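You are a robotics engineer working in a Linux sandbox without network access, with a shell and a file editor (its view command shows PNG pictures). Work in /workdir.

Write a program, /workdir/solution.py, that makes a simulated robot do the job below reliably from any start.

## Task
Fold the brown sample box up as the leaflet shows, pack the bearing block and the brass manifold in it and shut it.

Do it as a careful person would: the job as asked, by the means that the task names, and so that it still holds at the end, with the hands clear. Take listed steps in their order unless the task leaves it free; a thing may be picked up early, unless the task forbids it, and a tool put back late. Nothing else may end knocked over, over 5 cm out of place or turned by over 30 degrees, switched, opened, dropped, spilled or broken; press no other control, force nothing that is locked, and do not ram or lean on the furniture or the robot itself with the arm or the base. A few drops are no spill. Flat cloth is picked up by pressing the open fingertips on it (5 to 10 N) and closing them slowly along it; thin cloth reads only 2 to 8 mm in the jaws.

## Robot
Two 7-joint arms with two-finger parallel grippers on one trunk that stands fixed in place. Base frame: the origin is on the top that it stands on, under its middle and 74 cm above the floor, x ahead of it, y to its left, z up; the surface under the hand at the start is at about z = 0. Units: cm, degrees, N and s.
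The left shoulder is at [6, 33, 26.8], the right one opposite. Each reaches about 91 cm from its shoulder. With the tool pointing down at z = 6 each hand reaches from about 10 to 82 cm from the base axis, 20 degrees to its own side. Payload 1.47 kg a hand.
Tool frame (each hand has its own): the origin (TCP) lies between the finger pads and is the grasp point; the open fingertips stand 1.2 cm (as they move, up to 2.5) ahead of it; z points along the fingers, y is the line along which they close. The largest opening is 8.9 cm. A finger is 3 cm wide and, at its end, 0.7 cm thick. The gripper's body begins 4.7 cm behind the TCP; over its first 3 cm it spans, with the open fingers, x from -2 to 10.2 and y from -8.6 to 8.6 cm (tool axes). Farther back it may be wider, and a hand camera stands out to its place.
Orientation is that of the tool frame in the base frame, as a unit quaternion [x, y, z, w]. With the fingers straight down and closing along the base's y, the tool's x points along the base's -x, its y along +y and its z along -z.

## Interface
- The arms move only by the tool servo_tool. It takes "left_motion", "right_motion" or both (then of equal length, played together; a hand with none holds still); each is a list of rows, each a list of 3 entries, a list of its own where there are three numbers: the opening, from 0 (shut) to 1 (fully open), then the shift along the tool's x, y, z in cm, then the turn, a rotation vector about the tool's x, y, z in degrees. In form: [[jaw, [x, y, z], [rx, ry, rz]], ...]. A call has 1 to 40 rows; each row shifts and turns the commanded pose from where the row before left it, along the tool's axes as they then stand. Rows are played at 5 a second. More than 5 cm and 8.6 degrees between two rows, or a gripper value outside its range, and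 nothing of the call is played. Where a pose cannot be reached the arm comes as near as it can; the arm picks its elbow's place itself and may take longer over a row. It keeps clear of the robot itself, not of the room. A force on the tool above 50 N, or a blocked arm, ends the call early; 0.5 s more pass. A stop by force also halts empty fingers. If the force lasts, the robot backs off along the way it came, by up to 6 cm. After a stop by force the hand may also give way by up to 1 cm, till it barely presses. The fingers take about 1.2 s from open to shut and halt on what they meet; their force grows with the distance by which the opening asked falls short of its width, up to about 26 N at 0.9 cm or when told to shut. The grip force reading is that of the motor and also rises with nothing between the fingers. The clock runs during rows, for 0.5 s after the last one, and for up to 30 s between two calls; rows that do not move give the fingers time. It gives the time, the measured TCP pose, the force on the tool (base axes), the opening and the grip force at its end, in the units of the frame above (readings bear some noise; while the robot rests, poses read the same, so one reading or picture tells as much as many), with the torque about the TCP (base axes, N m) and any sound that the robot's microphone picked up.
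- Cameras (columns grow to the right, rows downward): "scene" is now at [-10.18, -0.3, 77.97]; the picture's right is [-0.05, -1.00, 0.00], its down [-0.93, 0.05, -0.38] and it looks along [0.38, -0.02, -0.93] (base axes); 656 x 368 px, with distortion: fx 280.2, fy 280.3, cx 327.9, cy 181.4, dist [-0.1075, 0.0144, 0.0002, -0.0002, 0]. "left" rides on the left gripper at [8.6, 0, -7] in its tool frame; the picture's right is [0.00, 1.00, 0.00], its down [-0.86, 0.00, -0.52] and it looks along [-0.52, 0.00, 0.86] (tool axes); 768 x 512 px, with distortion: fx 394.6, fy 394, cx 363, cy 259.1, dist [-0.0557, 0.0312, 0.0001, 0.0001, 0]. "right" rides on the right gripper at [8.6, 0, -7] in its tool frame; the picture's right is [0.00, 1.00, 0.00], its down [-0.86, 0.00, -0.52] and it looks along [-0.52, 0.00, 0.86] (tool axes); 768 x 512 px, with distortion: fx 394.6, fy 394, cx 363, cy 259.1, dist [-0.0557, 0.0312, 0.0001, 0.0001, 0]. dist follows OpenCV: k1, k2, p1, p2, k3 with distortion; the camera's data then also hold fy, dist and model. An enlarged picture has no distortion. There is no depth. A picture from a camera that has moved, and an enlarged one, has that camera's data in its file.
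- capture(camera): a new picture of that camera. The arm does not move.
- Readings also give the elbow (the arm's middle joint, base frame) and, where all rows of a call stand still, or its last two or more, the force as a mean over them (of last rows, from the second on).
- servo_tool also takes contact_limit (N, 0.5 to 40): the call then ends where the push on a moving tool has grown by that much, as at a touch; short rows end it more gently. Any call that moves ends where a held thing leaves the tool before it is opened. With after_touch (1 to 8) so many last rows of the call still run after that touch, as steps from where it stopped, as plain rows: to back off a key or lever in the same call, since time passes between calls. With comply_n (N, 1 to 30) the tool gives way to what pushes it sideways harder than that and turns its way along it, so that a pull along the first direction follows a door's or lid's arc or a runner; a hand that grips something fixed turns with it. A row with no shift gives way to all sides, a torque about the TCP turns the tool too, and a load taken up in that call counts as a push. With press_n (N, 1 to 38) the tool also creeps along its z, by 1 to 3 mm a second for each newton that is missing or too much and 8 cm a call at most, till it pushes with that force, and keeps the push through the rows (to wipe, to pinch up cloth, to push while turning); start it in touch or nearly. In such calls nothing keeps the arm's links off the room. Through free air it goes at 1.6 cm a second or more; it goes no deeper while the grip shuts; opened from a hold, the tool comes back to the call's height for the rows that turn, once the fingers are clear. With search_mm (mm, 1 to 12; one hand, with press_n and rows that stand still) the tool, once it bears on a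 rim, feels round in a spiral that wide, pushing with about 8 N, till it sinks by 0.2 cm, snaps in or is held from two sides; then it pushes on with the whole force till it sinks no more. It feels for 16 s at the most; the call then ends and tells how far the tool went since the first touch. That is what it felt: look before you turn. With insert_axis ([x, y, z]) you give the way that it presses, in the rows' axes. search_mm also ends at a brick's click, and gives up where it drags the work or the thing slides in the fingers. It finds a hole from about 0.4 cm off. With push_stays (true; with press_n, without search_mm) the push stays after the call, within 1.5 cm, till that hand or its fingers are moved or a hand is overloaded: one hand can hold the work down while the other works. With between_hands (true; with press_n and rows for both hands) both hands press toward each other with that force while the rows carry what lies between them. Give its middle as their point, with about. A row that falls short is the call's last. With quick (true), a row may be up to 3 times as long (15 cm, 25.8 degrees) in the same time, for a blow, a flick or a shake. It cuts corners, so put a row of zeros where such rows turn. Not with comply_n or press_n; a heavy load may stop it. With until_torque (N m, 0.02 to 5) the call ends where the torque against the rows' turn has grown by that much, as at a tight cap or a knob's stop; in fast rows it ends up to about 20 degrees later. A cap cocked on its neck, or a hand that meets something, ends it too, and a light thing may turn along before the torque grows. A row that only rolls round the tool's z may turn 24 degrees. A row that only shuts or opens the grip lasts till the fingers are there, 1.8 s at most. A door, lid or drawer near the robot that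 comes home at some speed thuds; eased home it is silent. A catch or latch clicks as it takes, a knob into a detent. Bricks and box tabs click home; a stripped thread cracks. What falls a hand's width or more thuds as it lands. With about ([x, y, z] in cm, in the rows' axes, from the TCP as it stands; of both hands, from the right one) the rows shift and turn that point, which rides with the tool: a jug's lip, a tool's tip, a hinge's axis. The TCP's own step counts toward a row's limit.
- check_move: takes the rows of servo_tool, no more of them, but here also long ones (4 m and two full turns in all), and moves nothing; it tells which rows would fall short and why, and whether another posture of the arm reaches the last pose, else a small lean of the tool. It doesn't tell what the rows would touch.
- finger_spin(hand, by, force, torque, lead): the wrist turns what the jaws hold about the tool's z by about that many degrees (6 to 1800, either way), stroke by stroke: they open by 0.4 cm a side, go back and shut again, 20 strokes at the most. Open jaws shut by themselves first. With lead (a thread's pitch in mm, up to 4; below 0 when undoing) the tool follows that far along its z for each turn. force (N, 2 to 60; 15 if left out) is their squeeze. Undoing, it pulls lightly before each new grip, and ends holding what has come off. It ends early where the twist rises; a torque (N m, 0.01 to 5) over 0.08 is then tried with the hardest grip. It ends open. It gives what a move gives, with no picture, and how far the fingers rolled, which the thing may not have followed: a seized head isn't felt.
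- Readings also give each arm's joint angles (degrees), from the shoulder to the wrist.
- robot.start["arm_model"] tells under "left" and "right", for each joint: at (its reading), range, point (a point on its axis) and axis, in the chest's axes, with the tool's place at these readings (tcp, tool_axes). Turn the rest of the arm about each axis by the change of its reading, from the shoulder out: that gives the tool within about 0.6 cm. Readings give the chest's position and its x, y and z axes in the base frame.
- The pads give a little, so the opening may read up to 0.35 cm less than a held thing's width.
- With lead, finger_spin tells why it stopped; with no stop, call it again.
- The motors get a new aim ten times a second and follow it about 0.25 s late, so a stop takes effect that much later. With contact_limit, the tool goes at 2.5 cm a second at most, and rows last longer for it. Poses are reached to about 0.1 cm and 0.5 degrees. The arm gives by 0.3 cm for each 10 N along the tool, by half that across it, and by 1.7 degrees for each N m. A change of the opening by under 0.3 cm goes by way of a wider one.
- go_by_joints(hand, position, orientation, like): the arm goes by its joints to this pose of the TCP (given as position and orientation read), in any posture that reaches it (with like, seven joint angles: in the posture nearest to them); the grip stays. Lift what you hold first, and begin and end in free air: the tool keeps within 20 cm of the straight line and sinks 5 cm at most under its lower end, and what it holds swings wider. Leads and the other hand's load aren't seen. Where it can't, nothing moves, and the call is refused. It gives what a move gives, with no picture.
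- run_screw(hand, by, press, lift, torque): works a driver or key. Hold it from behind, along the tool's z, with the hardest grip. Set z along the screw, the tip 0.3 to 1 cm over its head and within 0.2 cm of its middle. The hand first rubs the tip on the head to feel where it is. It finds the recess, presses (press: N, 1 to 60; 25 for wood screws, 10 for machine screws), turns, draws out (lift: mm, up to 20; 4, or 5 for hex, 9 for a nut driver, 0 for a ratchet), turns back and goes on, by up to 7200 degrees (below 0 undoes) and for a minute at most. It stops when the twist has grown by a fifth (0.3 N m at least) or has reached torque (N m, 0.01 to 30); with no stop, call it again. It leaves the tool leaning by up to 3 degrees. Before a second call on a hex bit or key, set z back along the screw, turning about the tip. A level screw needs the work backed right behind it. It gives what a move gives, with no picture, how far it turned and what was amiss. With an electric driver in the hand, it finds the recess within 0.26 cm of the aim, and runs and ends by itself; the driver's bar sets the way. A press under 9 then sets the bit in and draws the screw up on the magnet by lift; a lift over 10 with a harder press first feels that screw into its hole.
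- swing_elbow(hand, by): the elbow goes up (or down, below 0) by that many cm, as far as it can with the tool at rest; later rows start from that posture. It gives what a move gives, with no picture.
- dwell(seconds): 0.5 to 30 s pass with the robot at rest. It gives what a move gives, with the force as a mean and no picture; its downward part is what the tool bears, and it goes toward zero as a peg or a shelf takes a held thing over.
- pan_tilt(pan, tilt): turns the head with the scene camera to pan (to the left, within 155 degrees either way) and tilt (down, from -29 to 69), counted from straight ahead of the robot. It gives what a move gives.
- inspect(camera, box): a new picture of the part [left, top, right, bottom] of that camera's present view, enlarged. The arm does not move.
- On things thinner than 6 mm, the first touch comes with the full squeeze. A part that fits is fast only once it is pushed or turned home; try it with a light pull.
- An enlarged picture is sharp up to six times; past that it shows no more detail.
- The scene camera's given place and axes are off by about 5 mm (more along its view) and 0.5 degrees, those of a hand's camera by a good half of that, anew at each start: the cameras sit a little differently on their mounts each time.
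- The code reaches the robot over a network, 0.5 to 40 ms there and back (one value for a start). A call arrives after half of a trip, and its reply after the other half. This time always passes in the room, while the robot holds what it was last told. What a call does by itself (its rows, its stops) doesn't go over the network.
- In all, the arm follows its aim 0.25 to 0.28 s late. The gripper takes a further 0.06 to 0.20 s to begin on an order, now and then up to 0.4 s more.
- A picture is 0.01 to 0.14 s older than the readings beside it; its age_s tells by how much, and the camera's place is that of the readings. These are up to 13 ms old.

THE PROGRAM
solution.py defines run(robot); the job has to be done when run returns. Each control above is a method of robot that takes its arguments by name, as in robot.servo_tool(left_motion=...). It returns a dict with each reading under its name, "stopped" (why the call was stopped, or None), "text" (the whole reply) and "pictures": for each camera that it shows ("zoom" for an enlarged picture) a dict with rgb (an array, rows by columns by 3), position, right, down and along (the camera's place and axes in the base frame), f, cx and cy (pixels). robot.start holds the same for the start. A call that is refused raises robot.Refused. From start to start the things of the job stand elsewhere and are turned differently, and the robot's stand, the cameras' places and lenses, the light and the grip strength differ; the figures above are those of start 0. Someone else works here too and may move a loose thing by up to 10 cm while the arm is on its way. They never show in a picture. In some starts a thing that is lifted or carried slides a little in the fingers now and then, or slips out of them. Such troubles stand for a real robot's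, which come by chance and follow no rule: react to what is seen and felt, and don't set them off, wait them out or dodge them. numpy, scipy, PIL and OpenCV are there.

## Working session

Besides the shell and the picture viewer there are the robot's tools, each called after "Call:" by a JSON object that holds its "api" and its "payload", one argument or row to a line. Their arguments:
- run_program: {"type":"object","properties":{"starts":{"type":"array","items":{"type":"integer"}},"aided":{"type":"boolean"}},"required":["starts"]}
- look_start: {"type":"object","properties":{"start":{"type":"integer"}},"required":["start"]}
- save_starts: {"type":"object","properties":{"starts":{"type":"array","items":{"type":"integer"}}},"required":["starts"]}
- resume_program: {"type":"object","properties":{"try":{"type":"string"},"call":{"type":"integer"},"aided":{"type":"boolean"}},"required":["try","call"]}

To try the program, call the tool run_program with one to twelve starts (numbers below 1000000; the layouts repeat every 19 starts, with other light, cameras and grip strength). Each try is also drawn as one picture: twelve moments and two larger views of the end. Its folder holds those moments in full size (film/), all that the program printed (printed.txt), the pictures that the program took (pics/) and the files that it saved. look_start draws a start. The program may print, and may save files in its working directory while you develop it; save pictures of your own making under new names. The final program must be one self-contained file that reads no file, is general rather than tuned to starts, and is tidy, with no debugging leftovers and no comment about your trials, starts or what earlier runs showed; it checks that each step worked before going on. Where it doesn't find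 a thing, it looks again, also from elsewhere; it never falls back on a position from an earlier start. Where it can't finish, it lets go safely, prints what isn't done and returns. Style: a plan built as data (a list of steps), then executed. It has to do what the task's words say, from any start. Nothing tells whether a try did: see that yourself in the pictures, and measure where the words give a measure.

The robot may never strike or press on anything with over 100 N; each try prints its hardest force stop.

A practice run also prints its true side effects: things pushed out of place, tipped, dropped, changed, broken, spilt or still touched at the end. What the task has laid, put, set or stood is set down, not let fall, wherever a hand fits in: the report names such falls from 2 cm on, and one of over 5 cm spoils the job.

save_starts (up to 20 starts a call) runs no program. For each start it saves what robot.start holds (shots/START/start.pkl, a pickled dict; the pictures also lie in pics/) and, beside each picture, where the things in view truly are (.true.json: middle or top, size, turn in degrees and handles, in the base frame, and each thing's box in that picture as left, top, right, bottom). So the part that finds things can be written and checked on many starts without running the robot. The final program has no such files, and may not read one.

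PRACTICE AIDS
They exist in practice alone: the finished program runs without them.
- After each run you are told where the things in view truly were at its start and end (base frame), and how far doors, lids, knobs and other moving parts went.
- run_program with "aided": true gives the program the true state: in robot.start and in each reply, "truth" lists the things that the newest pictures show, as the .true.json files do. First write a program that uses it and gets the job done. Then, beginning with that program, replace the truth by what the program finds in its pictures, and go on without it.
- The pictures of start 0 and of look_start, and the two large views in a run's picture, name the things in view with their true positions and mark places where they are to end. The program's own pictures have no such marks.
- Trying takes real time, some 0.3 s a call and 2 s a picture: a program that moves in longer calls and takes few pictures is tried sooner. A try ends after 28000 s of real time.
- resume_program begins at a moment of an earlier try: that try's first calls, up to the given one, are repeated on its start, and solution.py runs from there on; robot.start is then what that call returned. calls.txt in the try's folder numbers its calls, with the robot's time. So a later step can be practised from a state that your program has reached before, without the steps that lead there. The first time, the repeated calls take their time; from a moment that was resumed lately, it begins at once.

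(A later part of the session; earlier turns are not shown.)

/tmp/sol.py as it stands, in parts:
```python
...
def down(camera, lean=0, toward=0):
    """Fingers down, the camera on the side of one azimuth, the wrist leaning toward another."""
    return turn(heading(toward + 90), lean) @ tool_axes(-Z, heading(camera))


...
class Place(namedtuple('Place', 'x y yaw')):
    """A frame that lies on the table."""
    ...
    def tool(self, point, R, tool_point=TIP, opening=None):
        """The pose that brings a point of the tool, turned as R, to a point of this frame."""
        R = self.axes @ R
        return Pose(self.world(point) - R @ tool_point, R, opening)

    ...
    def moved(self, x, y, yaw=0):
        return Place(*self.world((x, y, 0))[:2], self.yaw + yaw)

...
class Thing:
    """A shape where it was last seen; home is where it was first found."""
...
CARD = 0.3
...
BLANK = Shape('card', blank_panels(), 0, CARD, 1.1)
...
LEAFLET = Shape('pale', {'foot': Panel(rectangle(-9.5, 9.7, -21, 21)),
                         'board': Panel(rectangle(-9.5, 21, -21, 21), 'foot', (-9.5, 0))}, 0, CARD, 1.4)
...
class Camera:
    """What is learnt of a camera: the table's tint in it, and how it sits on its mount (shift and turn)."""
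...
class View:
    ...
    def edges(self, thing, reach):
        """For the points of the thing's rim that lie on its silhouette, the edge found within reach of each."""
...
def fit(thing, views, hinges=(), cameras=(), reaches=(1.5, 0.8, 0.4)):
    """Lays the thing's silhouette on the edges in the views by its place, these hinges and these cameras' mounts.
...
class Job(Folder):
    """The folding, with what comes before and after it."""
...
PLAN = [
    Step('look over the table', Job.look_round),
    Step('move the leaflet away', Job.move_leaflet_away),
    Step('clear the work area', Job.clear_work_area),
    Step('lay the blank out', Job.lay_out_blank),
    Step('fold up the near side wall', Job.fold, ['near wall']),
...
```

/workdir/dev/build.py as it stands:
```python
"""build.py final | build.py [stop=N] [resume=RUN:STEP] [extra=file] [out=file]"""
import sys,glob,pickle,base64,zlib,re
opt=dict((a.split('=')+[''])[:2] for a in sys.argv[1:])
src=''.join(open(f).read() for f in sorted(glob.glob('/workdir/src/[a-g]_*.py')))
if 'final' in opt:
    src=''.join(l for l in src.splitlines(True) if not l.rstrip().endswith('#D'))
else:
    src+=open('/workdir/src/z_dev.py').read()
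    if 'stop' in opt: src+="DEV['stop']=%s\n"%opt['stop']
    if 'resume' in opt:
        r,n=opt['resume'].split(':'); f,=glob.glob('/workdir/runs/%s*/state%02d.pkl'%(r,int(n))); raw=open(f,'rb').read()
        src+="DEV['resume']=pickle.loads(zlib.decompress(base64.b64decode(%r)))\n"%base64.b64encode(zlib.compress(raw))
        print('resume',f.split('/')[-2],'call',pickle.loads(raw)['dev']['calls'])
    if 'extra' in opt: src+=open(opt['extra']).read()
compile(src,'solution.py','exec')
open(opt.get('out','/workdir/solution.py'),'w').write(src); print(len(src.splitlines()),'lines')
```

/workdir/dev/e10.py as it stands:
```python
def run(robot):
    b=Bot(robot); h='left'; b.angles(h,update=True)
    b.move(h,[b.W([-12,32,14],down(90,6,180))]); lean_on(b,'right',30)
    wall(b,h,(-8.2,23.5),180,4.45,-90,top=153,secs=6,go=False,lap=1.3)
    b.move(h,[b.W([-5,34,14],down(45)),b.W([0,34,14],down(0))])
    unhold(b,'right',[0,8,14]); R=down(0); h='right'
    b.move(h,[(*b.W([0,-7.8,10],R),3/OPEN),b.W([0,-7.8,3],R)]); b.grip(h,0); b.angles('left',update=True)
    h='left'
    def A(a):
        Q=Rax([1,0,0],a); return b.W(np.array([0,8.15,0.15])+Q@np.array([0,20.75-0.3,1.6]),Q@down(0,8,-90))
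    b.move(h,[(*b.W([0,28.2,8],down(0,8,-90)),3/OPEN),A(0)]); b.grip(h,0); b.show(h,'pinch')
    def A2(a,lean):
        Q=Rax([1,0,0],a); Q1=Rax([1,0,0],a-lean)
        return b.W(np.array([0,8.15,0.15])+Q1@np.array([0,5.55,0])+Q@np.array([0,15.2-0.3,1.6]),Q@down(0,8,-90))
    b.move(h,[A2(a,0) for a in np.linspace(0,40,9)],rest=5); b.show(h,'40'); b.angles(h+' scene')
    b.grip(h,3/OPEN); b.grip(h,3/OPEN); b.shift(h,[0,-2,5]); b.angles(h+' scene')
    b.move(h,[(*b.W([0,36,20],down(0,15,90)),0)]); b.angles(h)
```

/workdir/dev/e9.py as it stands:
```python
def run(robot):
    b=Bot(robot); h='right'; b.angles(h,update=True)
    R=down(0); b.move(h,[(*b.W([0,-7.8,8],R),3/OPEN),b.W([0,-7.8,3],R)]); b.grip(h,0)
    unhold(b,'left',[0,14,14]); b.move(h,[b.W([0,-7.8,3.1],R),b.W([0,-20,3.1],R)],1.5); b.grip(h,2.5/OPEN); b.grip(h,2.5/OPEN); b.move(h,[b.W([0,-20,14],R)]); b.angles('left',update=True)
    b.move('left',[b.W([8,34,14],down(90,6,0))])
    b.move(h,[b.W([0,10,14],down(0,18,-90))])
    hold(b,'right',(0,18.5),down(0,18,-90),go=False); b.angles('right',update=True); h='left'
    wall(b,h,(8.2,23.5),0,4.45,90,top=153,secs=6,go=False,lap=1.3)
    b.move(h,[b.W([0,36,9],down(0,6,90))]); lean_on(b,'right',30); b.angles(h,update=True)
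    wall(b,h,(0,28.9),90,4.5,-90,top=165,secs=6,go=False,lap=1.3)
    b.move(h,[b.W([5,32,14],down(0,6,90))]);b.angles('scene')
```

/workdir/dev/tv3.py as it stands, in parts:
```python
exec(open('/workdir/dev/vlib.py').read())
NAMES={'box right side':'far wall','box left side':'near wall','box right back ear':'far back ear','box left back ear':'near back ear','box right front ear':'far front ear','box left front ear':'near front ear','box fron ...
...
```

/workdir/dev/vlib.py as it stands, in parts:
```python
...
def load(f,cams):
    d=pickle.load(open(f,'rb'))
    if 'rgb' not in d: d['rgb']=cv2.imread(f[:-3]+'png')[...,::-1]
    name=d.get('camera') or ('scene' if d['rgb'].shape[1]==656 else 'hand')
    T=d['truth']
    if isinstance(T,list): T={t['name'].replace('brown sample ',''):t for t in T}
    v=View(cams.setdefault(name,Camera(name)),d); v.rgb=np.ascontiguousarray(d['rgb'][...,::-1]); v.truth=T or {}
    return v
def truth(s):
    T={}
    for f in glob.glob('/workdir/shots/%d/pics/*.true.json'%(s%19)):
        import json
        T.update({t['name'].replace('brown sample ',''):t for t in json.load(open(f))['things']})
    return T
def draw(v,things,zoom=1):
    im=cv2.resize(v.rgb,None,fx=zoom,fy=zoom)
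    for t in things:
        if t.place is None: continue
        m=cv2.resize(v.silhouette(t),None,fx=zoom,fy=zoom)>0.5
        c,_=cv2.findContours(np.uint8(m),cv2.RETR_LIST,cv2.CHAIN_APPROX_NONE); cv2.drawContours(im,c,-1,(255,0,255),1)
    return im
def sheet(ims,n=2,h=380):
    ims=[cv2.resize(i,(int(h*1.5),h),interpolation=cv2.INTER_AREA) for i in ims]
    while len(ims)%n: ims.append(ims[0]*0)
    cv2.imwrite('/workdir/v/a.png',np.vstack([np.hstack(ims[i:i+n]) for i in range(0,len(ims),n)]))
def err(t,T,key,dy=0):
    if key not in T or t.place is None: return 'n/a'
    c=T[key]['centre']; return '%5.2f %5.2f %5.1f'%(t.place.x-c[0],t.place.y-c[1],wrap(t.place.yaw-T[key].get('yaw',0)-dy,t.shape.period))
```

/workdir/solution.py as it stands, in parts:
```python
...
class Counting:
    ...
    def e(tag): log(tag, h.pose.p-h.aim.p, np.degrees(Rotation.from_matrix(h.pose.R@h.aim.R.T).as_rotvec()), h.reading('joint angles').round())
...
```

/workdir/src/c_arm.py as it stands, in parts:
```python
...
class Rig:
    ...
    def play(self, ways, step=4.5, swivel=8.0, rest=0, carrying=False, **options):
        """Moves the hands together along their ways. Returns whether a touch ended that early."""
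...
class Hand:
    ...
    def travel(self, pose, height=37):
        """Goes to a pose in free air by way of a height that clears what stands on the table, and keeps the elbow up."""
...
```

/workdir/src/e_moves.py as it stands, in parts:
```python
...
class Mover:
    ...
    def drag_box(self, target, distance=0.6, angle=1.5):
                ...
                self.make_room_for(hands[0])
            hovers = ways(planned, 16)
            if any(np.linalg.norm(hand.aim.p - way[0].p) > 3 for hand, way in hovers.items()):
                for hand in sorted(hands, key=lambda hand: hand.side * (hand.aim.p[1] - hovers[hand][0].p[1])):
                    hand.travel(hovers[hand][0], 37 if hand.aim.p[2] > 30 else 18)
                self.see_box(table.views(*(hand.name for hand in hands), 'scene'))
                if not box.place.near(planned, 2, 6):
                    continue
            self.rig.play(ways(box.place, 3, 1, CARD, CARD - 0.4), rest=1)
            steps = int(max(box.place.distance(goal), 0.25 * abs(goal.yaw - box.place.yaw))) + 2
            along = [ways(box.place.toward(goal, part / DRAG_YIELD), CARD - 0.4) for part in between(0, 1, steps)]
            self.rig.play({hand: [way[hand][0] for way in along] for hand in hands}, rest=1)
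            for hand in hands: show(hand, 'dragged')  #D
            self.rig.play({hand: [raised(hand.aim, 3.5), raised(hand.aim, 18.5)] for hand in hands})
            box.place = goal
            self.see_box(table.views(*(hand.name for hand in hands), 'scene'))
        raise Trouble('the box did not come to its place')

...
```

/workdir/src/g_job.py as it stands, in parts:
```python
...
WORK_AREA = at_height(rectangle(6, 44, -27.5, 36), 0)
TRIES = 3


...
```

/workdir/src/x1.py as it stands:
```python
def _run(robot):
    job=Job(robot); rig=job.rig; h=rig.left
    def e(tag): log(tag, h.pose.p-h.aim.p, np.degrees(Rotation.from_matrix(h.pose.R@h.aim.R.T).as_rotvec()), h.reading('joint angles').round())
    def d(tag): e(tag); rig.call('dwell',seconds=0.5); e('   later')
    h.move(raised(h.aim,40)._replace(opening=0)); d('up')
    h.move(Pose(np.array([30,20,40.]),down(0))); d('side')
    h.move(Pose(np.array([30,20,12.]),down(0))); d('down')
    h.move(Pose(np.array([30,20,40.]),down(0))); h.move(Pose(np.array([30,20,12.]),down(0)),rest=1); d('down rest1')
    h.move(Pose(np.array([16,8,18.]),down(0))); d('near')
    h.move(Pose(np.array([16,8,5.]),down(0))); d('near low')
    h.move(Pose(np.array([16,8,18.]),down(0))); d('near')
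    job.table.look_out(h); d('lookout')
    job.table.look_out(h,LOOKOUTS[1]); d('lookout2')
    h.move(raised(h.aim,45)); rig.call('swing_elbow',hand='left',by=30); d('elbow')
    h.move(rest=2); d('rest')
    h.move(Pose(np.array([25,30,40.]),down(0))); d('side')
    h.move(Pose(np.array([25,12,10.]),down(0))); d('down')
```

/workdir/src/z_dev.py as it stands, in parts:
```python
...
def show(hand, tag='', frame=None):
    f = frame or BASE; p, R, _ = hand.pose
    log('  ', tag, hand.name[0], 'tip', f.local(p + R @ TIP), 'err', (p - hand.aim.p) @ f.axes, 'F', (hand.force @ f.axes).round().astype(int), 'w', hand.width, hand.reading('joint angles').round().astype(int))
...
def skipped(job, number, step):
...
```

```bash
cd /workdir; cut -c1-130 runs/058*/log.txt
```

```text
    1 up [ 0.33  0.3  -0.2 ] [0.   0.11 0.  ] [  29.   32.   16.   45.   -8.  104. -140.]
    2    later [ 0.33  0.27 -0.23] [0.23 0.11 0.11] [  29.   32.   16.   45.   -9.  104. -140.]
    6    >> left hand out of reach, approached as far as the arm can: row 12 (row 12: joint 7 at its end (1 is at the shoulder); s
    6 Traceback (most recent call last):
  File "solution.py", line 1689, in run
    try: _run(Counting(robot))
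         ~~~~^^^^^^^^^^^^^^^^^
  File "solution.py", line 1698, in _run
    h.move(Pose(np.array([30,20,40.]),down(0))); d('side')
    ~~~~~~^^^^^^^^^^^^^^^^^^^^^^^^^^^^^^^^^^^^^
  File "solution.py", line 611, in move
    return self.rig.play({self: way}, **options)
           ~~~~~~~~~~~~~^^^^^^^^^^^^^^^^^^^^^^^^
  File "solution.py", line 554, in play
    raise Trouble('a pose was out of reach')
<run_path>.Trouble: a pose was out of reach
```

```bash
cd /workdir; sed -i "s/h.move(Pose(np.array(\[30,20,40.\]),down(0))); d('side')/h.travel(Pose(np.array([30,30,40.]),down(0),0)); d('side')/; s/\[30,20,/[30,30,/g; s/\[16,8,5.\]/[16,8,6.]/; s/\[25,12,10.\]/[20,12,10.]/; s/\[25,30,40.\]/[30,30,40.]/" src/x1.py; python dev/build.py extra=src/x1.py
```

```text
1709 lines
```

Call:
{"api": "run_program", "payload": {
  "starts": [1],
  "aided": true
}}

```text
start 1: the program ran to its end; ended at 44 s after 30 calls; force stops 0; side effects: none; picture: runs/059_start1/film.png
truly, at the start (base frame, cm): brown sample box middle [-0.3, -16.4, 0.2], turned -9.0 degrees; bearing block middle [50.4, -42.5, 0.9], turned -180.0 degrees; brown sample box inside top [-0.3, -16.2, 0.3], turned -9.0 degrees; brass manifold middle [28.7, 32.1, 0.9], turned -148.0 degrees; stapler arm middle [34.5, -35.9, 4.1], turned to -0.0 degrees (shut 0.0, open 9.0); leaflet middle [33.0, -0.2, 13.3], turned -94.0 degrees; stapler middle [34.5, -36.0, 1.6], turned 77.0 degrees
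truly, at the end (base frame, cm): brown sample box middle [-0.3, -16.4, 0.2], turned -9.0 degrees; bearing block middle [50.4, -42.5, 0.9], turned -180.0 degrees; brown sample box inside top [-0.3, -16.2, 0.3], turned -9.0 degrees; brown sample box right lid wing middle [13.1, 3.5, 0.2], turned to 0.0 degrees (shut 90.0, open 0.0); leaflet middle [33.0, -0.2, 13.3], turned -94.0 degrees; brown sample box lid flap middle [4.3, 14.6, 0.2], turned to 0.0 degrees (shut 90.0, open 0.0); brown sample box lid middle [2.8, 4.7, 0.2], turned to 0.0 degrees (shut 90.0, open 0.0); brown sample box right back ear middle [12.5, -7.4, 0.2], turned to 0.0 degrees (shut 90.0, open 0.0); brown sample box back wall middle [1.3, -5.6, 0.2], turned to -0.0 degrees (shut 90.0, open 0.0); stapler arm middle [34.5, -35.9, 4.1], turned to -0.0 degrees (shut 0.0, open 9.0); brown sample box left lid wing middle [-7.3, 6.6, 0.2], turned to 0.0 degrees (shut 90.0, open 0.0); stapler middle [34.5, -36.0, 1.6], turned 77.0 degrees; brown sample box right side middle [11.0, -18.1, 0.2], turned to -0.0 degrees (shut 90.0, open 0.0); brown sample box left back ear middle [-10.0, -4.0, 0.2], turned to 0.0 degrees (shut 90.0, open 0.0); brown sample box left side middle [-11.6, -14.7, 0.2], turned to -0.0 degrees (shut 90.0, open 0.0); brown sample box right front ear middle [9.4, -28.7, 0.2], turned to -0.0 degrees (shut 90.0, open 0.0)
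truly, parts that move: stapler arm turns from 0 (shut) to 9 (open) degrees: -0 at the start, -0 to -0 on the way, -0 at the end; brown sample box lid flap turns from 90 (shut) to 0 (open) degrees: 0 at the start, 0 to 0 on the way, 0 at the end; brown sample box right lid wing turns from 90 (shut) to 0 (open) degrees: 0 at the start, 0 to 0 on the way, 0 at the end; brown sample box lid turns from 90 (shut) to 0 (open) degrees: 0 at the start, 0 to 0 on the way, 0 at the end; brown sample box right back ear turns from 90 (shut) to 0 (open) degrees: 0 at the start, 0 to 0 on the way, 0 at the end; brown sample box back wall turns from 90 (shut) to 0 (open) degrees: -0 at the start, -0 to -0 on the way, -0 at the end; brown sample box left lid wing turns from 90 (shut) to 0 (open) degrees: 0 at the start, 0 to 0 on the way, 0 at the end; brown sample box right side turns from 90 (shut) to 0 (open) degrees: -0 at the start, -0 to -0 on the way, -0 at the end
```

```bash
cd /workdir; cut -c1-110 runs/059*/log.txt
```

```text
    1 up [ 0.3   0.26 -0.17] [ 0.23 -0.11  0.11] [  29.   32.   16.   45.   -9.  104. -140.]
    2    later [ 0.31  0.26 -0.2 ] [ 0.23 -0.11  0.11] [  29.   32.   16.   45.   -9.  104. -140.]
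    3    by joints left [  29.   32.   16.   45.   -9.  104. -140.] [  6. -43.   0. 124.   0.  99.   7.]
    8 side [-0.04  0.03  0.01] [-0.11  0.    0.11] [  6. -43.   1. 124.   0.  99.   7.]
    9    later [-0.03  0.03  0.01] [-0.11  0.    0.11] [  6. -43.   1. 124.   0.  99.   7.]
   10 down [-0.06 -0.09 -0.26] [0.   0.23 0.11] [  6. -39.   2. 170.   1.  50.   6.]
   12    later [-0.05 -0.07 -0.25] [-0.11  0.    0.11] [  6. -39.   2. 170.   1.  50.   6.]
   16 down rest1 [-0.04  0.16 -0.11] [-0.11  0.11  0.11] [  5. -40.   2. 170.   2.  50.   6.]
   17    later [-0.03  0.15 -0.11] [-0.11  0.    0.11] [  5. -40.   2. 170.   2.  50.   6.]
   18 near [ 0.09 -0.12  0.2 ] [ 0.23 -0.23  0.11] [ 32. -46.  34. 157.  25.  66.  46.]
   20    later [ 0.13 -0.11  0.21] [-0.11  0.    0.11] [ 32. -46.  33. 157.  26.  66.  46.]
   21 near low [ 0.08 -0.07 -0.23] [0.   0.   0.11] [ 29. -24.  46. 167.  32.  34.  46.]
   22    later [ 0.1  -0.07 -0.22] [-0.11  0.    0.11] [ 29. -24.  46. 167.  32.  34.  46.]
   23 near [ 0.23 -0.15 -0.15] [-0.23 -0.11  0.23] [ 32. -45.  33. 157.  26.  65.  46.]
   24    later [ 0.23 -0.17 -0.15] [-0.11  0.    0.11] [ 32. -45.  34. 157.  26.  65.  46.]
   28 lookout [-0.06 -0.04 -0.24] [-0.19  0.14 -0.17] [ 27. -73. -18. 133. -26.  87.  11.]
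   29    later [-0.05 -0.08 -0.25] [-0.05  0.14 -0.25] [ 27. -73. -18. 133. -26.  87.  11.]
   32 lookout2 [0.14 0.05 0.13] [-0.11 -0.   -0.03] [ 38. -12. -14. 106. -17.  57.  29.]
   32    later [0.12 0.08 0.13] [-0.11 -0.   -0.03] [ 38. -12. -14. 106. -17.  57.  29.]
   34    >> left hand out of reach, approached as far as the arm can: row 1
   34 elbow [0.12 0.11 0.13] [-0.11 -0.   -0.03] [ 38. -11. -14. 104. -17.  59.  28.]
   35    later [0.12 0.11 0.13] [-0.11 -0.   -0.03] [ 38. -11. -14. 104. -17.  59.  28.]
   36 rest [0.12 0.11 0.13] [-0.11 -0.   -0.03] [ 38. -11. -14. 104. -17.  59.  28.]
   37    later [0.12 0.11 0.13] [-0.11 -0.   -0.03] [ 38. -11. -14. 104. -17.  59.  28.]
   39 side [ 0.04  0.07 -0.14] [ 0.   -0.46  0.  ] [ 36. -46. -15. 124. -11. 100.  23.]
   40    later [ 0.08  0.05 -0.13] [ 0.11 -0.23  0.  ] [ 36. -46. -15. 124. -11. 100.  23.]
   43 down [ 0.04 -0.04 -0.25] [ 0.23 -0.23  0.  ] [ 48. -33.  10. 170.   7.  43.  51.]
   44    later [ 0.05 -0.04 -0.24] [ 0.11 -0.23  0.  ] [ 49. -33.  10. 170.   7.  43.  51.]
   44 END call 30 real 40
```

```bash
cd /workdir; grep -h "err" runs/05[234]_start13/log.txt runs/04*_start13/log.txt 2>/dev/null | cut -c1-150 | awk 'NR%9==0' | head -30; grep -n -B1 -A22 "def move" dev/lib1.py | cut -c1-200 | head -60
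```

```text
top 1 154.1 l t 418.0 tip [-3.55 23.39  2.15] err [-0.13 -0.1   0.07] 0.3 F [-0.19  0.5   3.4 ] w 3.98 
at l t 490.4 tip [ 0.98 26.91  9.09] err [-0.02  0.02 -0.04] 0.3 F [ 0.29 -0.41  0.4 ] w 0.01 [ 36 -36   3 174  39  32   8]
(90, 38, 6.3, 0, 25) l t 500.3 tip [ 0.99  5.02 10.5 ] err [-0.01  0.05  0.02] 0.2 F [-0.19  0.21  1.2 ] w 0.01 
 l t 515.4 tip [1.05 3.96 6.23] err [0.06 0.06 0.67] 1.3 F [-2.    5.67 11.7 ] w 8.98 
squeeze r t 291.4 tip [-0.   -5.64  4.69] err [-0.   -0.04 -0.07] 0.5 F [-0.89 -5.09  0.4 ] w 6.03 
pinch r t 305.6 tip [ 0.   -7.83  1.56] err [ 0.    0.05 -0.08] 0.7 F [ 0.83  1.49 -4.  ] w 0.97 
90 l t 392.6 tip [-0.09 27.11  3.53] err [-0.09  0.04  0.05] 0.2 F [0.05 3.   2.4 ] w 4.08 
40 l t 454.8 tip [-0.08 22.83 14.44] err [-0.06  0.04 -0.09] 0.5 F [-0.26  2.1   0.1 ] w 0.28 
120 l t 517.4 tip [ 0.12  2.43 17.11] err [0.11 0.   0.07] 0.3 F [1.61 0.67 1.2 ] w 0.01 
 r t 551.6 tip [-0.02 -8.1   5.71] err [ 0.13 -0.26  0.32] 0.2 F [ 0.68 -1.31  8.6 ] w 0.01 
press l t 569.6 tip [-0.14 -4.7   5.32] err [ 0.02 -0.09  0.24] 0.1 F [-0.07  1.5   3.3 ] w 0.01 
horn r t 477.7 tip [-0.04 -8.64  5.5 ] err [-0.05 -0.08  0.14] 0.3 F [-1.81 -0.57  5.7 ] w 0.0 [ 44 -57 -64 177 -41  47 117]
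163 l t 495.4 tip [ 0.25 -2.12  9.89] err [0.24 0.45 0.68] 1.7 F [-2.75 14.15  8.1 ] w 0.01 
67-        return s.last
68:    def move(s,h,way,step=4.0,turn=8.0,**kw): return s.both({h:way},step,turn,**kw)
69-    def shift(s,h,d,step=4.0,**kw): p,R=s.cmd[h]; return s.move(h,[(p+s.B@np.array(d,float),R)],step,**kw)
70-    def goto(s,h,p,R,like=None):
71-        if like is None:
72-            like,e=s.arm[h].natural(p,R)
73-            if e>0.1: log('IK fails',p,e)
74-        s.last=s.r.go_by_joints(hand=h,position=[float(a) for a in p],orientation=Rot.from_matrix(R).as_quat().tolist(),like=[float(a) for a in like])
75-        s.cmd[h]=(np.array(p,float),R)
76-        if s.last['stopped']: log('STOP',h,s.last['stopped']); s.sync(h)
77-    def grip(s,h,j): return s.move(h,[(*s.cmd[h],j)])
78-    def show(s,h,tag='',q=False):
79-        p,R=s.pose(h); c,C=s.cmd[h]
80-        log(tag,h[0],'t',s.last['time'],'tip',s.B.T@(p+R@TIP-s.o),'err',s.B.T@(p-c),'%.1f'%np.degrees(Rot.from_matrix(R.T@C).magnitude()),'F',s.B.T@s.F(h),'w',s.last[h+'_gripper_width'],s.q(h).roun
81-    def pic(s,cam,name=None,box=None):
82-        r=s.r.capture(camera=cam) if box is None else s.r.inspect(camera=cam,box=box)
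83-        p=r['pictures'][cam if box is None else 'zoom']; s.seen=r
84-        if name:
85-            cv2.imwrite(name+'.png',p['rgb'][:,:,::-1]); pickle.dump(dict(p,truth=r.get('truth')),open(name+'.pkl','wb'))
86-        return p
87-    def truth(s,r=None):
88-        return {t['name'].replace('brown sample ',''):t for t in (r or s.seen).get('truth',[])}
89-    def angles(s,cam='scene',tag='',update=False):
90-        T={}
```

```bash
cd /workdir; sed -n 50,66p runs/056_start13/calls.txt | cut -c1-160; grep -n -B2 -A12 "drag\|place_box\|def place" dev/e10.py dev/e9.py dev/e11.py | cut -c1-200 | head -30
cat > src/x1.py <<'E'
def _run(robot):
    job=Job(robot); rig=job.rig; skipped(job,3,PLAN[3]); box=job.box; box.place=Place(15.6,-2.5,7)
    P={rig.left:(0,11,0),rig.right:(0,-12,0)}; R=down(-3)
    def ways(place,*zs): return {h:[place.tool(np.array(p)+z*Z,R,opening=0) for z in zs] for h,p in P.items()}
    def S(tag):
        for h in P: show(h,tag)
    for h,w in ways(box.place,16).items(): h.travel(w[0])
    S('hover')
    rig.play(ways(box.place,3,1),rest=2); S('1')
    rig.play(ways(box.place,0.3),rest=2); S('0.3')
    rig.play(ways(box.place,-0.1),rest=2); S('-0.1')
    for i in range(1,5):
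        rig.play(ways(box.place.moved(0.7*i,0),-0.1),rest=2); S(i)
E
python dev/build.py extra=src/x1.py resume=056_start13:3
```

```text
50 85.3 s servo_tool
51 85.3 s capture
52 88.7 s servo_tool
53 89.5 s servo_tool
54 90.7 s swing_elbow
55 95.4 s servo_tool
56 95.4 s capture
57 95.4 s capture
58 95.4 s capture
59 98.7 s servo_tool
60 99.7 s servo_tool
61 101.8 s servo_tool
62 103.9 s servo_tool
63 104.7 s servo_tool
64 105.9 s swing_elbow
65 107.3 s servo_tool
66 108.6 s servo_tool
resume 056_start13 call 51
1706 lines
```

Call:
{"api": "resume_program", "payload": {
  "try": "056_start13",
  "call": 51,
  "aided": true
}}

```text
start 13: the program ran to its end; ended at 107 s after 11 calls; force stops 0; side effects: sb box front is still touched; sb box back is still touched; picture: runs/060_start13/film.png
truly, at the start (base frame, cm): brown sample box middle [15.6, -2.5, 0.2], turned 7.0 degrees; bearing block middle [56.1, -35.2, 0.9], turned -60.0 degrees; brown sample box inside top [15.6, -2.4, 0.3], turned 7.0 degrees; brass manifold middle [26.1, 29.0, 0.9], turned -147.0 degrees; leaflet middle [44.9, 3.0, 13.3], turned -92.0 degrees; brown sample box right back ear middle [25.6, 9.5, 0.2], turned to 0.0 degrees (shut 90.0, open 0.0); stapler arm middle [39.5, -30.9, 4.1], turned to -0.0 degrees (shut 0.0, open 9.0); brown sample box right side middle [26.9, -1.1, 0.2], turned to -0.0 degrees (shut 90.0, open 0.0); brown sample box right front ear middle [28.2, -11.8, 0.2], turned to -0.0 degrees (shut 90.0, open 0.0); brown sample box right lid wing middle [23.1, 20.2, 0.2], turned to 0.0 degrees (shut 90.0, open 0.0); stapler middle [39.5, -31.0, 1.6], turned 77.0 degrees; brown sample box back wall middle [14.2, 8.3, 0.2], turned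 to -0.0 degrees (shut 90.0, open 0.0); brown sample box inner wall middle [17.7, -19.5, 0.2], turned to -0.0 degrees (shut 90.0, open 0.0); brown sample box wall top middle [17.3, -16.5, 0.2], turned to -0.0 degrees (shut 90.0, open 0.0); brown sample box front wall middle [16.9, -13.4, 0.2], turned to -0.0 degrees (shut 90.0, open 0.0); brown sample box lid middle [12.9, 18.6, 0.2], turned to 0.0 degrees (shut 90.0, open 0.0)
truly, at the end (base frame, cm): brown sample box middle [17.8, -2.4, 0.2], turned 7.0 degrees; bearing block middle [56.1, -35.2, 0.9], turned -60.0 degrees; brown sample box inside top [17.8, -2.2, 0.3], turned 7.0 degrees; brass manifold middle [34.2, 42.0, 0.9], turned -147.0 degrees; brown sample box back wall middle [16.4, 8.4, 0.2], turned to 0.0 degrees (shut 90.0, open 0.0); brown sample box front wall middle [19.1, -13.3, 0.2], turned to -0.1 degrees (shut 90.0, open 0.0); brown sample box wall top middle [19.5, -16.3, 0.2], turned to 0.9 degrees (shut 90.0, open 0.0); brown sample box inner wall middle [19.9, -19.3, 0.2], turned to -0.0 degrees (shut 90.0, open 0.0); brown sample box lid middle [15.2, 18.8, 0.2], turned to 0.0 degrees (shut 90.0, open 0.0); brown sample box right front ear middle [30.4, -11.7, 0.2], turned to 0.0 degrees (shut 90.0, open 0.0); brown sample box left back ear middle [5.1, 6.9, 0.2], turned to 0.1 degrees (shut 90.0, open 0.0); brown sample box left front ear middle [7.8, -14.5, 0.2], turned to 0.0 degrees (shut 90.0, open 0.0); brown sample box right lid wing middle [25.4, 20.4, 0.2], turned to 0.1 degrees (shut 90.0, open 0.0); brown sample box left lid wing middle [4.9, 17.8, 0.2], turned to 0.1 degrees (shut 90.0, open 0.0); brown sample box right side middle [29.1, -1.0, 0.2], turned to 0.1 degrees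 (shut 90.0, open 0.0); brown sample box left side middle [6.5, -3.8, 0.2], turned to 0.1 degrees (shut 90.0, open 0.0)
truly, parts that move: brown sample box right back ear turns from 90 (shut) to 0 (open) degrees: 0 at the start, 0 to 0.1 on the way, 0.1 at the end; stapler arm turns from 0 (shut) to 9 (open) degrees: -0 at the start, -0 to -0 on the way, -0 at the end; brown sample box right side turns from 90 (shut) to 0 (open) degrees: -0 at the start, -0 to 0.1 on the way, 0.1 at the end; brown sample box right front ear turns from 90 (shut) to 0 (open) degrees: -0 at the start, -0 to -0 on the way, 0 at the end; brown sample box right lid wing turns from 90 (shut) to 0 (open) degrees: 0 at the start, 0 to 0.1 on the way, 0.1 at the end; brown sample box back wall turns from 90 (shut) to 0 (open) degrees: -0 at the start, -0 to -0 on the way, 0 at the end; brown sample box inner wall turns from 90 (shut) to 0 (open) degrees: -0 at the start, -0 to -0 on the way, -0 at the end; brown sample box wall top turns from 90 (shut) to 0 (open) degrees: -0 at the start, -0 to 0.9 on the way, 0.9 at the end
```

```bash
cd /workdir; cut -c1-150 runs/060*/log.txt
```

```text
   85 == 3 lay the blank out  call 51  real 82
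   88    >> left hand out of reach, approached as far as the arm can: row 1
   88    elbow l tip [33.43 41.51 34.61] err [ 0.02  0.   -0.09] F [ 0 -1  0] w 5.69 [   4  -19  -20  110    0  107 -161]
   97    hover l tip [14.33  8.41 15.91] err [ 0.07  0.   -0.09] F [0 0 1] w 0.01 [ -18 -102   53  151   62  118   12]
   97    hover r tip [ 17.06 -14.36  15.99] err [-0.    0.05 -0.01] F [0 1 0] w 0.0 [  1 -78  45 161  44  92  10]
  100    1 l tip [14.31  8.41  1.04] err [ 0.05 -0.01  0.04] F [1 0 0] w 0.01 [ 25 -22  57 169  40  30  48]
  100    1 r tip [ 17.09 -14.35   1.09] err [0.03 0.06 0.09] F [0 0 0] w 0.0 [ 40 -28  30 178  29  29  38]
  102    0.3 l tip [14.33  8.37  0.35] err [ 0.07 -0.04  0.05] F [0 0 0] w 0.01 [ 24 -20  59 169  40  27  48]
  102    0.3 r tip [ 17.08 -14.35   0.33] err [0.02 0.06 0.03] F [0 0 0] w 0.0 [ 40 -25  31 178  29  26  37]
  103    -0.1 l tip [14.33  8.36  0.24] err [ 0.07 -0.06  0.34] F [ 1  5 13] w 0.01 [ 25 -19  57 169  38  26  50]
  103    -0.1 r tip [ 17.1  -14.3    0.25] err [0.04 0.11 0.35] F [-2 -4 11] w 0.0 [ 39 -24  31 178  29  26  37]
  104    1 l tip [14.91  8.29  0.25] err [-0.03 -0.2   0.35] F [-5  2 13] w 0.01 [ 24 -18  56 169  37  26  49]
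  104    1 r tip [ 17.82 -14.25   0.25] err [0.06 0.08 0.35] F [-5 -2 11] w 0.0 [ 38 -23  30 178  28  25  36]
  105    2 l tip [15.57  8.39  0.27] err [-0.07 -0.19  0.37] F [-6  0 14] w 0.01 [ 23 -17  56 169  36  25  48]
  105    2 r tip [ 18.46 -14.18   0.25] err [0.01 0.06 0.35] F [-3 -2 11] w 0.0 [ 36 -22  30 177  27  24  36]
  106    3 l tip [16.36  8.5   0.26] err [ 0.03 -0.16  0.36] F [-5  1 14] w 0.01 [ 21 -17  55 169  34  25  47]
  106    3 r tip [ 19.14 -14.09   0.25] err [-0.01  0.06  0.35] F [-5 -2 15] w 0.0 [ 34 -21  30 176  25  24  35]
  107    4 l tip [17.02  8.56  0.27] err [-0.01 -0.19  0.37] F [-6  1 14] w 0.01 [ 20 -16  55 168  33  25  46]
  107    4 r tip [ 19.8  -14.06   0.24] err [-0.04  0.01  0.34] F [-4 -3 14] w 0.0 [ 33 -20  30 175  24  24  35]
  107 END call 62 real 108
```

```bash
cd /workdir; python - <<'E'
s=open('src/e_moves.py').read()
s=s.replace("""            self.rig.play(ways(box.place, 3, 1, CARD, CARD - 0.4), rest=1)
""","""            self.rig.play(ways(box.place, 3, 1, CARD, CARD - 0.4), rest=1)
            for hand in hands: show(hand, 'pressed')  #D
""")
open('src/e_moves.py','w').write(s)
s=open('src/g_job.py').read()
s=s.replace("TRIES = 3","TRIES = 3\nTRIES = 2  #D")
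open('src/g_job.py','w').write(s)
E
python dev/build.py resume=056_start13:3 stop=4
```

```text
resume 056_start13 call 51
1696 lines
```

Call:
{"api": "resume_program", "payload": {
  "try": "056_start13",
  "call": 51
}}

```text
start 13: the program ran to its end; ended at 114 s after 20 calls; force stops 2, the hardest at 50 N; side effects: none; picture: runs/061_start13/film.png
truly, at the start (base frame, cm): brown sample box middle [15.6, -2.5, 0.2], turned 7.0 degrees; bearing block middle [56.1, -35.2, 0.9], turned -60.0 degrees; brown sample box inside top [15.6, -2.4, 0.3], turned 7.0 degrees; brass manifold middle [26.1, 29.0, 0.9], turned -147.0 degrees; leaflet middle [44.9, 3.0, 13.3], turned -92.0 degrees; brown sample box right back ear middle [25.6, 9.5, 0.2], turned to 0.0 degrees (shut 90.0, open 0.0); stapler arm middle [39.5, -30.9, 4.1], turned to -0.0 degrees (shut 0.0, open 9.0); brown sample box right side middle [26.9, -1.1, 0.2], turned to -0.0 degrees (shut 90.0, open 0.0); brown sample box right front ear middle [28.2, -11.8, 0.2], turned to -0.0 degrees (shut 90.0, open 0.0); brown sample box right lid wing middle [23.1, 20.2, 0.2], turned to 0.0 degrees (shut 90.0, open 0.0); stapler middle [39.5, -31.0, 1.6], turned 77.0 degrees; brown sample box back wall middle [14.2, 8.3, 0.2], turned to -0.0 degrees (shut 90.0, open 0.0); brown sample box inner wall middle [17.7, -19.5, 0.2], turned to -0.0 degrees (shut 90.0, open 0.0); brown sample box wall top middle [17.3, -16.5, 0.2], turned to -0.0 degrees (shut 90.0, open 0.0); brown sample box front wall middle [16.9, -13.4, 0.2], turned to -0.0 degrees (shut 90.0, open 0.0); brown sample box lid middle [12.9, 18.6, 0.2], turned to 0.0 degrees (shut 90.0, open 0.0)
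truly, at the end (base frame, cm): brown sample box middle [17.1, -2.6, 0.2], turned 9.0 degrees; brown sample box inside top [17.0, -2.5, 0.3], turned 9.0 degrees; brass manifold middle [34.2, 42.0, 0.9], turned -147.0 degrees; brown sample box back wall middle [15.4, 8.2, 0.2], turned to -0.0 degrees (shut 90.0, open 0.0); brown sample box front wall middle [18.8, -13.4, 0.2], turned to -0.0 degrees (shut 90.0, open 0.0); brown sample box wall top middle [19.2, -16.5, 0.2], turned to 0.7 degrees (shut 90.0, open 0.0); brown sample box inner wall middle [19.7, -19.5, 0.2], turned to -0.0 degrees (shut 90.0, open 0.0); brown sample box right front ear middle [30.0, -11.5, 0.2], turned to 0.1 degrees (shut 90.0, open 0.0); brown sample box lid middle [13.7, 18.4, 0.2], turned to 0.0 degrees (shut 90.0, open 0.0); brown sample box right back ear middle [26.6, 9.8, 0.2], turned to 0.1 degrees (shut 90.0, open 0.0); brown sample box left back ear middle [4.1, 6.2, 0.2], turned to 0.1 degrees (shut 90.0, open 0.0); brown sample box left front ear middle [7.5, -15.0, 0.2], turned to 0.1 degrees (shut 90.0, open 0.0); brown sample box right lid wing middle [23.9, 20.4, 0.2], turned to 0.1 degrees (shut 90.0, open 0.0); brown sample box left lid wing middle [3.5, 17.1, 0.2], turned to 0.1 degrees (shut 90.0, open 0.0); brown sample box right side middle [28.3, -0.9, 0.2], turned to 0.1 degrees (shut 90.0, open 0.0); brown sample box left side middle [5.8, -4.4, 0.2], turned to 0.1 degrees (shut 90.0, open 0.0)
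truly, parts that move: brown sample box right back ear turns from 90 (shut) to 0 (open) degrees: 0 at the start, 0 to 0.1 on the way, 0.1 at the end; stapler arm turns from 0 (shut) to 9 (open) degrees: -0 at the start, -0 to -0 on the way, -0 at the end; brown sample box right side turns from 90 (shut) to 0 (open) degrees: -0 at the start, -0 to 0.1 on the way, 0.1 at the end; brown sample box right front ear turns from 90 (shut) to 0 (open) degrees: -0 at the start, -0 to 0.1 on the way, 0.1 at the end; brown sample box right lid wing turns from 90 (shut) to 0 (open) degrees: 0 at the start, 0 to 0.1 on the way, 0.1 at the end; brown sample box back wall turns from 90 (shut) to 0 (open) degrees: -0 at the start, -0 to -0 on the way, -0 at the end; brown sample box inner wall turns from 90 (shut) to 0 (open) degrees: -0 at the start, -0 to -0 on the way, -0 at the end; brown sample box wall top turns from 90 (shut) to 0 (open) degrees: -0 at the start, -0 to 0.7 on the way, 0.7 at the end
```

```bash
cd /workdir; cut -c1-150 runs/061*/log.txt
```

```text
   85 == 3 lay the blank out  call 51  real 1
   85    drag [('left', (0, 11, 0), array([ 0.,  0., -1.])), ('right', (0, -12, 0), array([-0.2, -0. , -1. ]))] [26.34 -2.46  0.43]
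   90    >> left hand out of reach, approached as far as the arm can: row 1
   90    elbow l tip [33.35 41.5  15.62] err [-0.06 -0.01 -0.08] F [0 0 0] w 5.68 [  20  -19  -38  138   -6   76 -160]
   95   <16> box (16.0 -2.4 7.8)   sh 0.75
   98    pressed l tip [14.49  8.47  0.23] err [ 0.02 -0.    0.33] F [ 0  5 14] w 0.01 [ 26 -18  55 170  36  26  51]
   98    pressed r tip [ 17.53 -14.22   0.52] err [-0.07  0.09  0.48] F [-5 -5 19] w 0.01 [  3 -23  58 168  44  43  15]
   99    >> stopped in row 2 (left hand): the force on the tool passed its limit at 50 N (the readings are from after the stop); the commanded pose is
   99 TROUBLE stopped in row 2 (left hand): the force on the tool passed its limit at 50 N (the readings are from after the stop); the commanded pose 
   99     l tip [ 0.48 10.86  0.3 ] err [0. 0. 0.] F [-1  0  2] w 0.01 [ 25 -18  55 169  35  26  50]
   99     r tip [  0.42 -11.99   0.57] err [0. 0. 0.] F [-1 -1  3] w 0.01 [  1 -23  59 168  43  43  15]
  104    drag [('left', (0, 11, 0), array([ 0.,  0., -1.])), ('right', (0, -12, 0), array([-0.2, -0. , -1. ]))] [26.1  -2.49  0.63]
  106   <19> box (16.7 -2.4 8.8)   sh 0.76
  109    pressed l tip [15.03  8.44  0.24] err [0.03 0.01 0.34] F [-2  5 15] w 0.01 [ 25 -18  55 169  35  25  51]
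  109    pressed r tip [ 18.51 -14.22   0.53] err [-0.01  0.08  0.49] F [-6 -4 20] w 0.01 [ -1 -22  59 167  42  42  14]
  110    >> stopped in row 3 (left hand): the force on the tool passed its limit at 50 N (the readings are from after the stop); the commanded pose is
  110 TROUBLE stopped in row 3 (left hand): the force on the tool passed its limit at 50 N (the readings are from after the stop); the commanded pose 
  110     l tip [ 0.8  10.81  0.28] err [0. 0. 0.] F [ 0 -1  1] w 0.01 [ 23 -17  54 169  34  25  50]
  110     r tip [  0.49 -11.92   0.59] err [0. 0. 0.] F [-1  1  4] w 0.01 [ -2 -21  59 166  41  42  14]
  114 PRINT Not done: lay the blank out; fold up the near side wall; fold up the far side wall; fold in the far 
  114 END call 71 real 35
```

```bash
cd /workdir; cat > dev/tv4.py <<'E'
exec(open('/workdir/dev/vlib.py').read())
for r in ('056_start13','056_start1','056_start10','056_start6'):
    cams={}; S=pickle.load(open('runs/%s/state01.pkl'%r,'rb'))
    V=[load('runs/%s/p%02d.pkl'%(r,k),cams) for k in range(1,6)]
    L=Thing('leaflet',LEAFLET,{'board':60},Place(*S['things'][0][0])); B=Thing('box',BLANK,{},Place(*S['things'][2][0])); T={}
    for v in V: T.update(v.truth)
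    sc=cams['scene']
    def rep(tag):
        l=Thing('leaflet',LEAFLET,{'board':60},L.place); b=Thing('box',BLANK,{},B.place)
        a=fit(l,V[2:3]); c=fit(b,V[2:3]); print(r,tag,'scene-only leaflet',err(l,T,'leaflet',90),'%.2f'%a,'box',err(b,T,'box'),'%.2f'%c,sc.mount)
    rep('raw  ')
    s=fit(L,V,cameras=[sc],reaches=(2.5,1.5,0.8,0.4)); rep('leaf %.2f'%s)
    for f in sorted(glob.glob('runs/%s/p*.pkl'%r))[5:]:
        if pickle.load(open(f,'rb'))['camera']!='scene': continue
        v=load(f,cams); t=v.truth.get('leaflet')
        if t:
            l=Thing('leaflet',LEAFLET,{'board':60},Place(t['centre'][0]+0.7,t['centre'][1]-0.5,t['yaw']+91)); a=fit(l,[v],reaches=(1.2,.7,.4)); print('    ',f[-7:],err(l,v.truth,'leaflet',90),'%.2f'%a)
            if int(f[-6:-4])>10: break
E
python dev/tv4.py
```

```text
056_start13 raw   scene-only leaflet  1.56  0.47   0.5 1.00 box  1.43  0.33   0.1 0.97 [0. 0. 0. 0. 0. 0.]
056_start13 leaf 0.95 scene-only leaflet  0.15  0.32   0.7 1.00 box  0.20  0.11   0.2 0.98 [-0.   -0.29 -0.27 -0.96  0.12 -0.2 ]
     p07.pkl  0.14  0.33   0.8 1.00
     p09.pkl  0.19  0.40  -0.3 1.00
056_start1 raw   scene-only leaflet n/a 1.00 box -0.03  0.69   0.1 0.92 [0. 0. 0. 0. 0. 0.]
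056_start1 leaf 0.97 scene-only leaflet n/a 1.00 box  0.19  0.04   0.3 0.90 [ 0.22 -0.26 -0.07 -0.07  0.23 -0.26]
     p07.pkl  0.10 -0.32  -0.4 1.00
     p09.pkl  0.01 -0.44  -0.4 1.00
056_start10 raw   scene-only leaflet  0.47  0.92  -0.2 1.00 box  0.36  1.30  -0.1 0.99 [0. 0. 0. 0. 0. 0.]
056_start10 leaf 0.93 scene-only leaflet -0.22 -0.04   0.2 1.00 box -0.33  0.25   0.0 0.99 [ 0.35 -0.24 -0.49 -0.57  0.46 -0.27]
     p11.pkl -0.22 -0.04   0.3 1.00
056_start6 raw   scene-only leaflet -0.25  0.45  -0.7 0.95 box  0.13  0.34   0.2 0.99 [0. 0. 0. 0. 0. 0.]
056_start6 leaf 0.93 scene-only leaflet -0.02 -0.36  -0.1 0.95 box  0.09 -0.56   0.7 0.99 [ 0.75 -0.26 -0.73 -0.02  0.16 -0.51]
```

```bash
cd /workdir; cat > dev/tv5.py <<'E'
exec(open('/workdir/dev/vlib.py').read())
# usage: run state k... ; draws silhouette at truth/fitted
r=sys.argv[1]; S=pickle.load(open(glob.glob('runs/%s*/state%02d.pkl'%(r,int(sys.argv[2])))[0],'rb')); r=glob.glob('runs/%s*'%r)[0]
cams={}
for n,(t,m) in S['cameras'].items(): cams[n]=Camera(n); cams[n].tint,cams[n].mount=t,m
V=[load('%s/p%02d.pkl'%(r,int(k)),cams) for k in sys.argv[3:]]; T={}
for v in V: T.update(v.truth)
B=Thing('box',BLANK,S['things'][2][2],Place(*S['things'][2][0]))
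if 'box' in T and T['box']['centre'][2]<1: B.place=Place(*T['box']['centre'][:2],T['box']['yaw'])
print(fit(B,V,reaches=(1.2,.7,.4)),err(B,T,'box'),[(e.right,e.wrong) for e in (v.edges(B,.4) for v in V)])
ims=[]
for v in V: ims+=[draw(v,[B]),cv2.cvtColor(np.uint8(127+127*v.scores['card']),cv2.COLOR_GRAY2BGR)]
sheet(ims,h=330)
E
python dev/tv5.py 056_start1/ 3 22 23 2>&1 | tail -3 || true; ls runs/056_start1 | head -3
```

```text
    r=sys.argv[1]; S=pickle.load(open(glob.glob('runs/%s*/state%02d.pkl'%(r,int(sys.argv[2])))[0],'rb')); r=glob.glob('runs/%s*'%r)[0]
                                      ~~~~~~~~~~~~~~~~~~~~~~~~~~~~~~~~~~~~~~~~~~~~~~~~~~~~~~~~^^^
IndexError: list index out of range
calls.txt
film
film.png
```

```bash
cd /workdir; sed -i "s#glob.glob('runs/%s\*/state%02d.pkl'%(r,int(sys.argv\[2\])))\[0\]#'runs/%s/state%02d.pkl'%(r,int(sys.argv[2]))#; s#r=glob.glob('runs/%s\*'%r)\[0\]#r='runs/'+r#" dev/tv5.py; sed -i "s#glob.glob('/workdir/runs/%s\*/state#glob.glob('/workdir/runs/%s/state#" dev/build.py; python dev/tv5.py 056_start1 3 22 23 2>&1 | tail -3
```

```text
0.6104651162790697 -0.03 -0.19  -0.1 [(np.int64(50), np.int64(28)), (np.int64(55), np.int64(39))]
```

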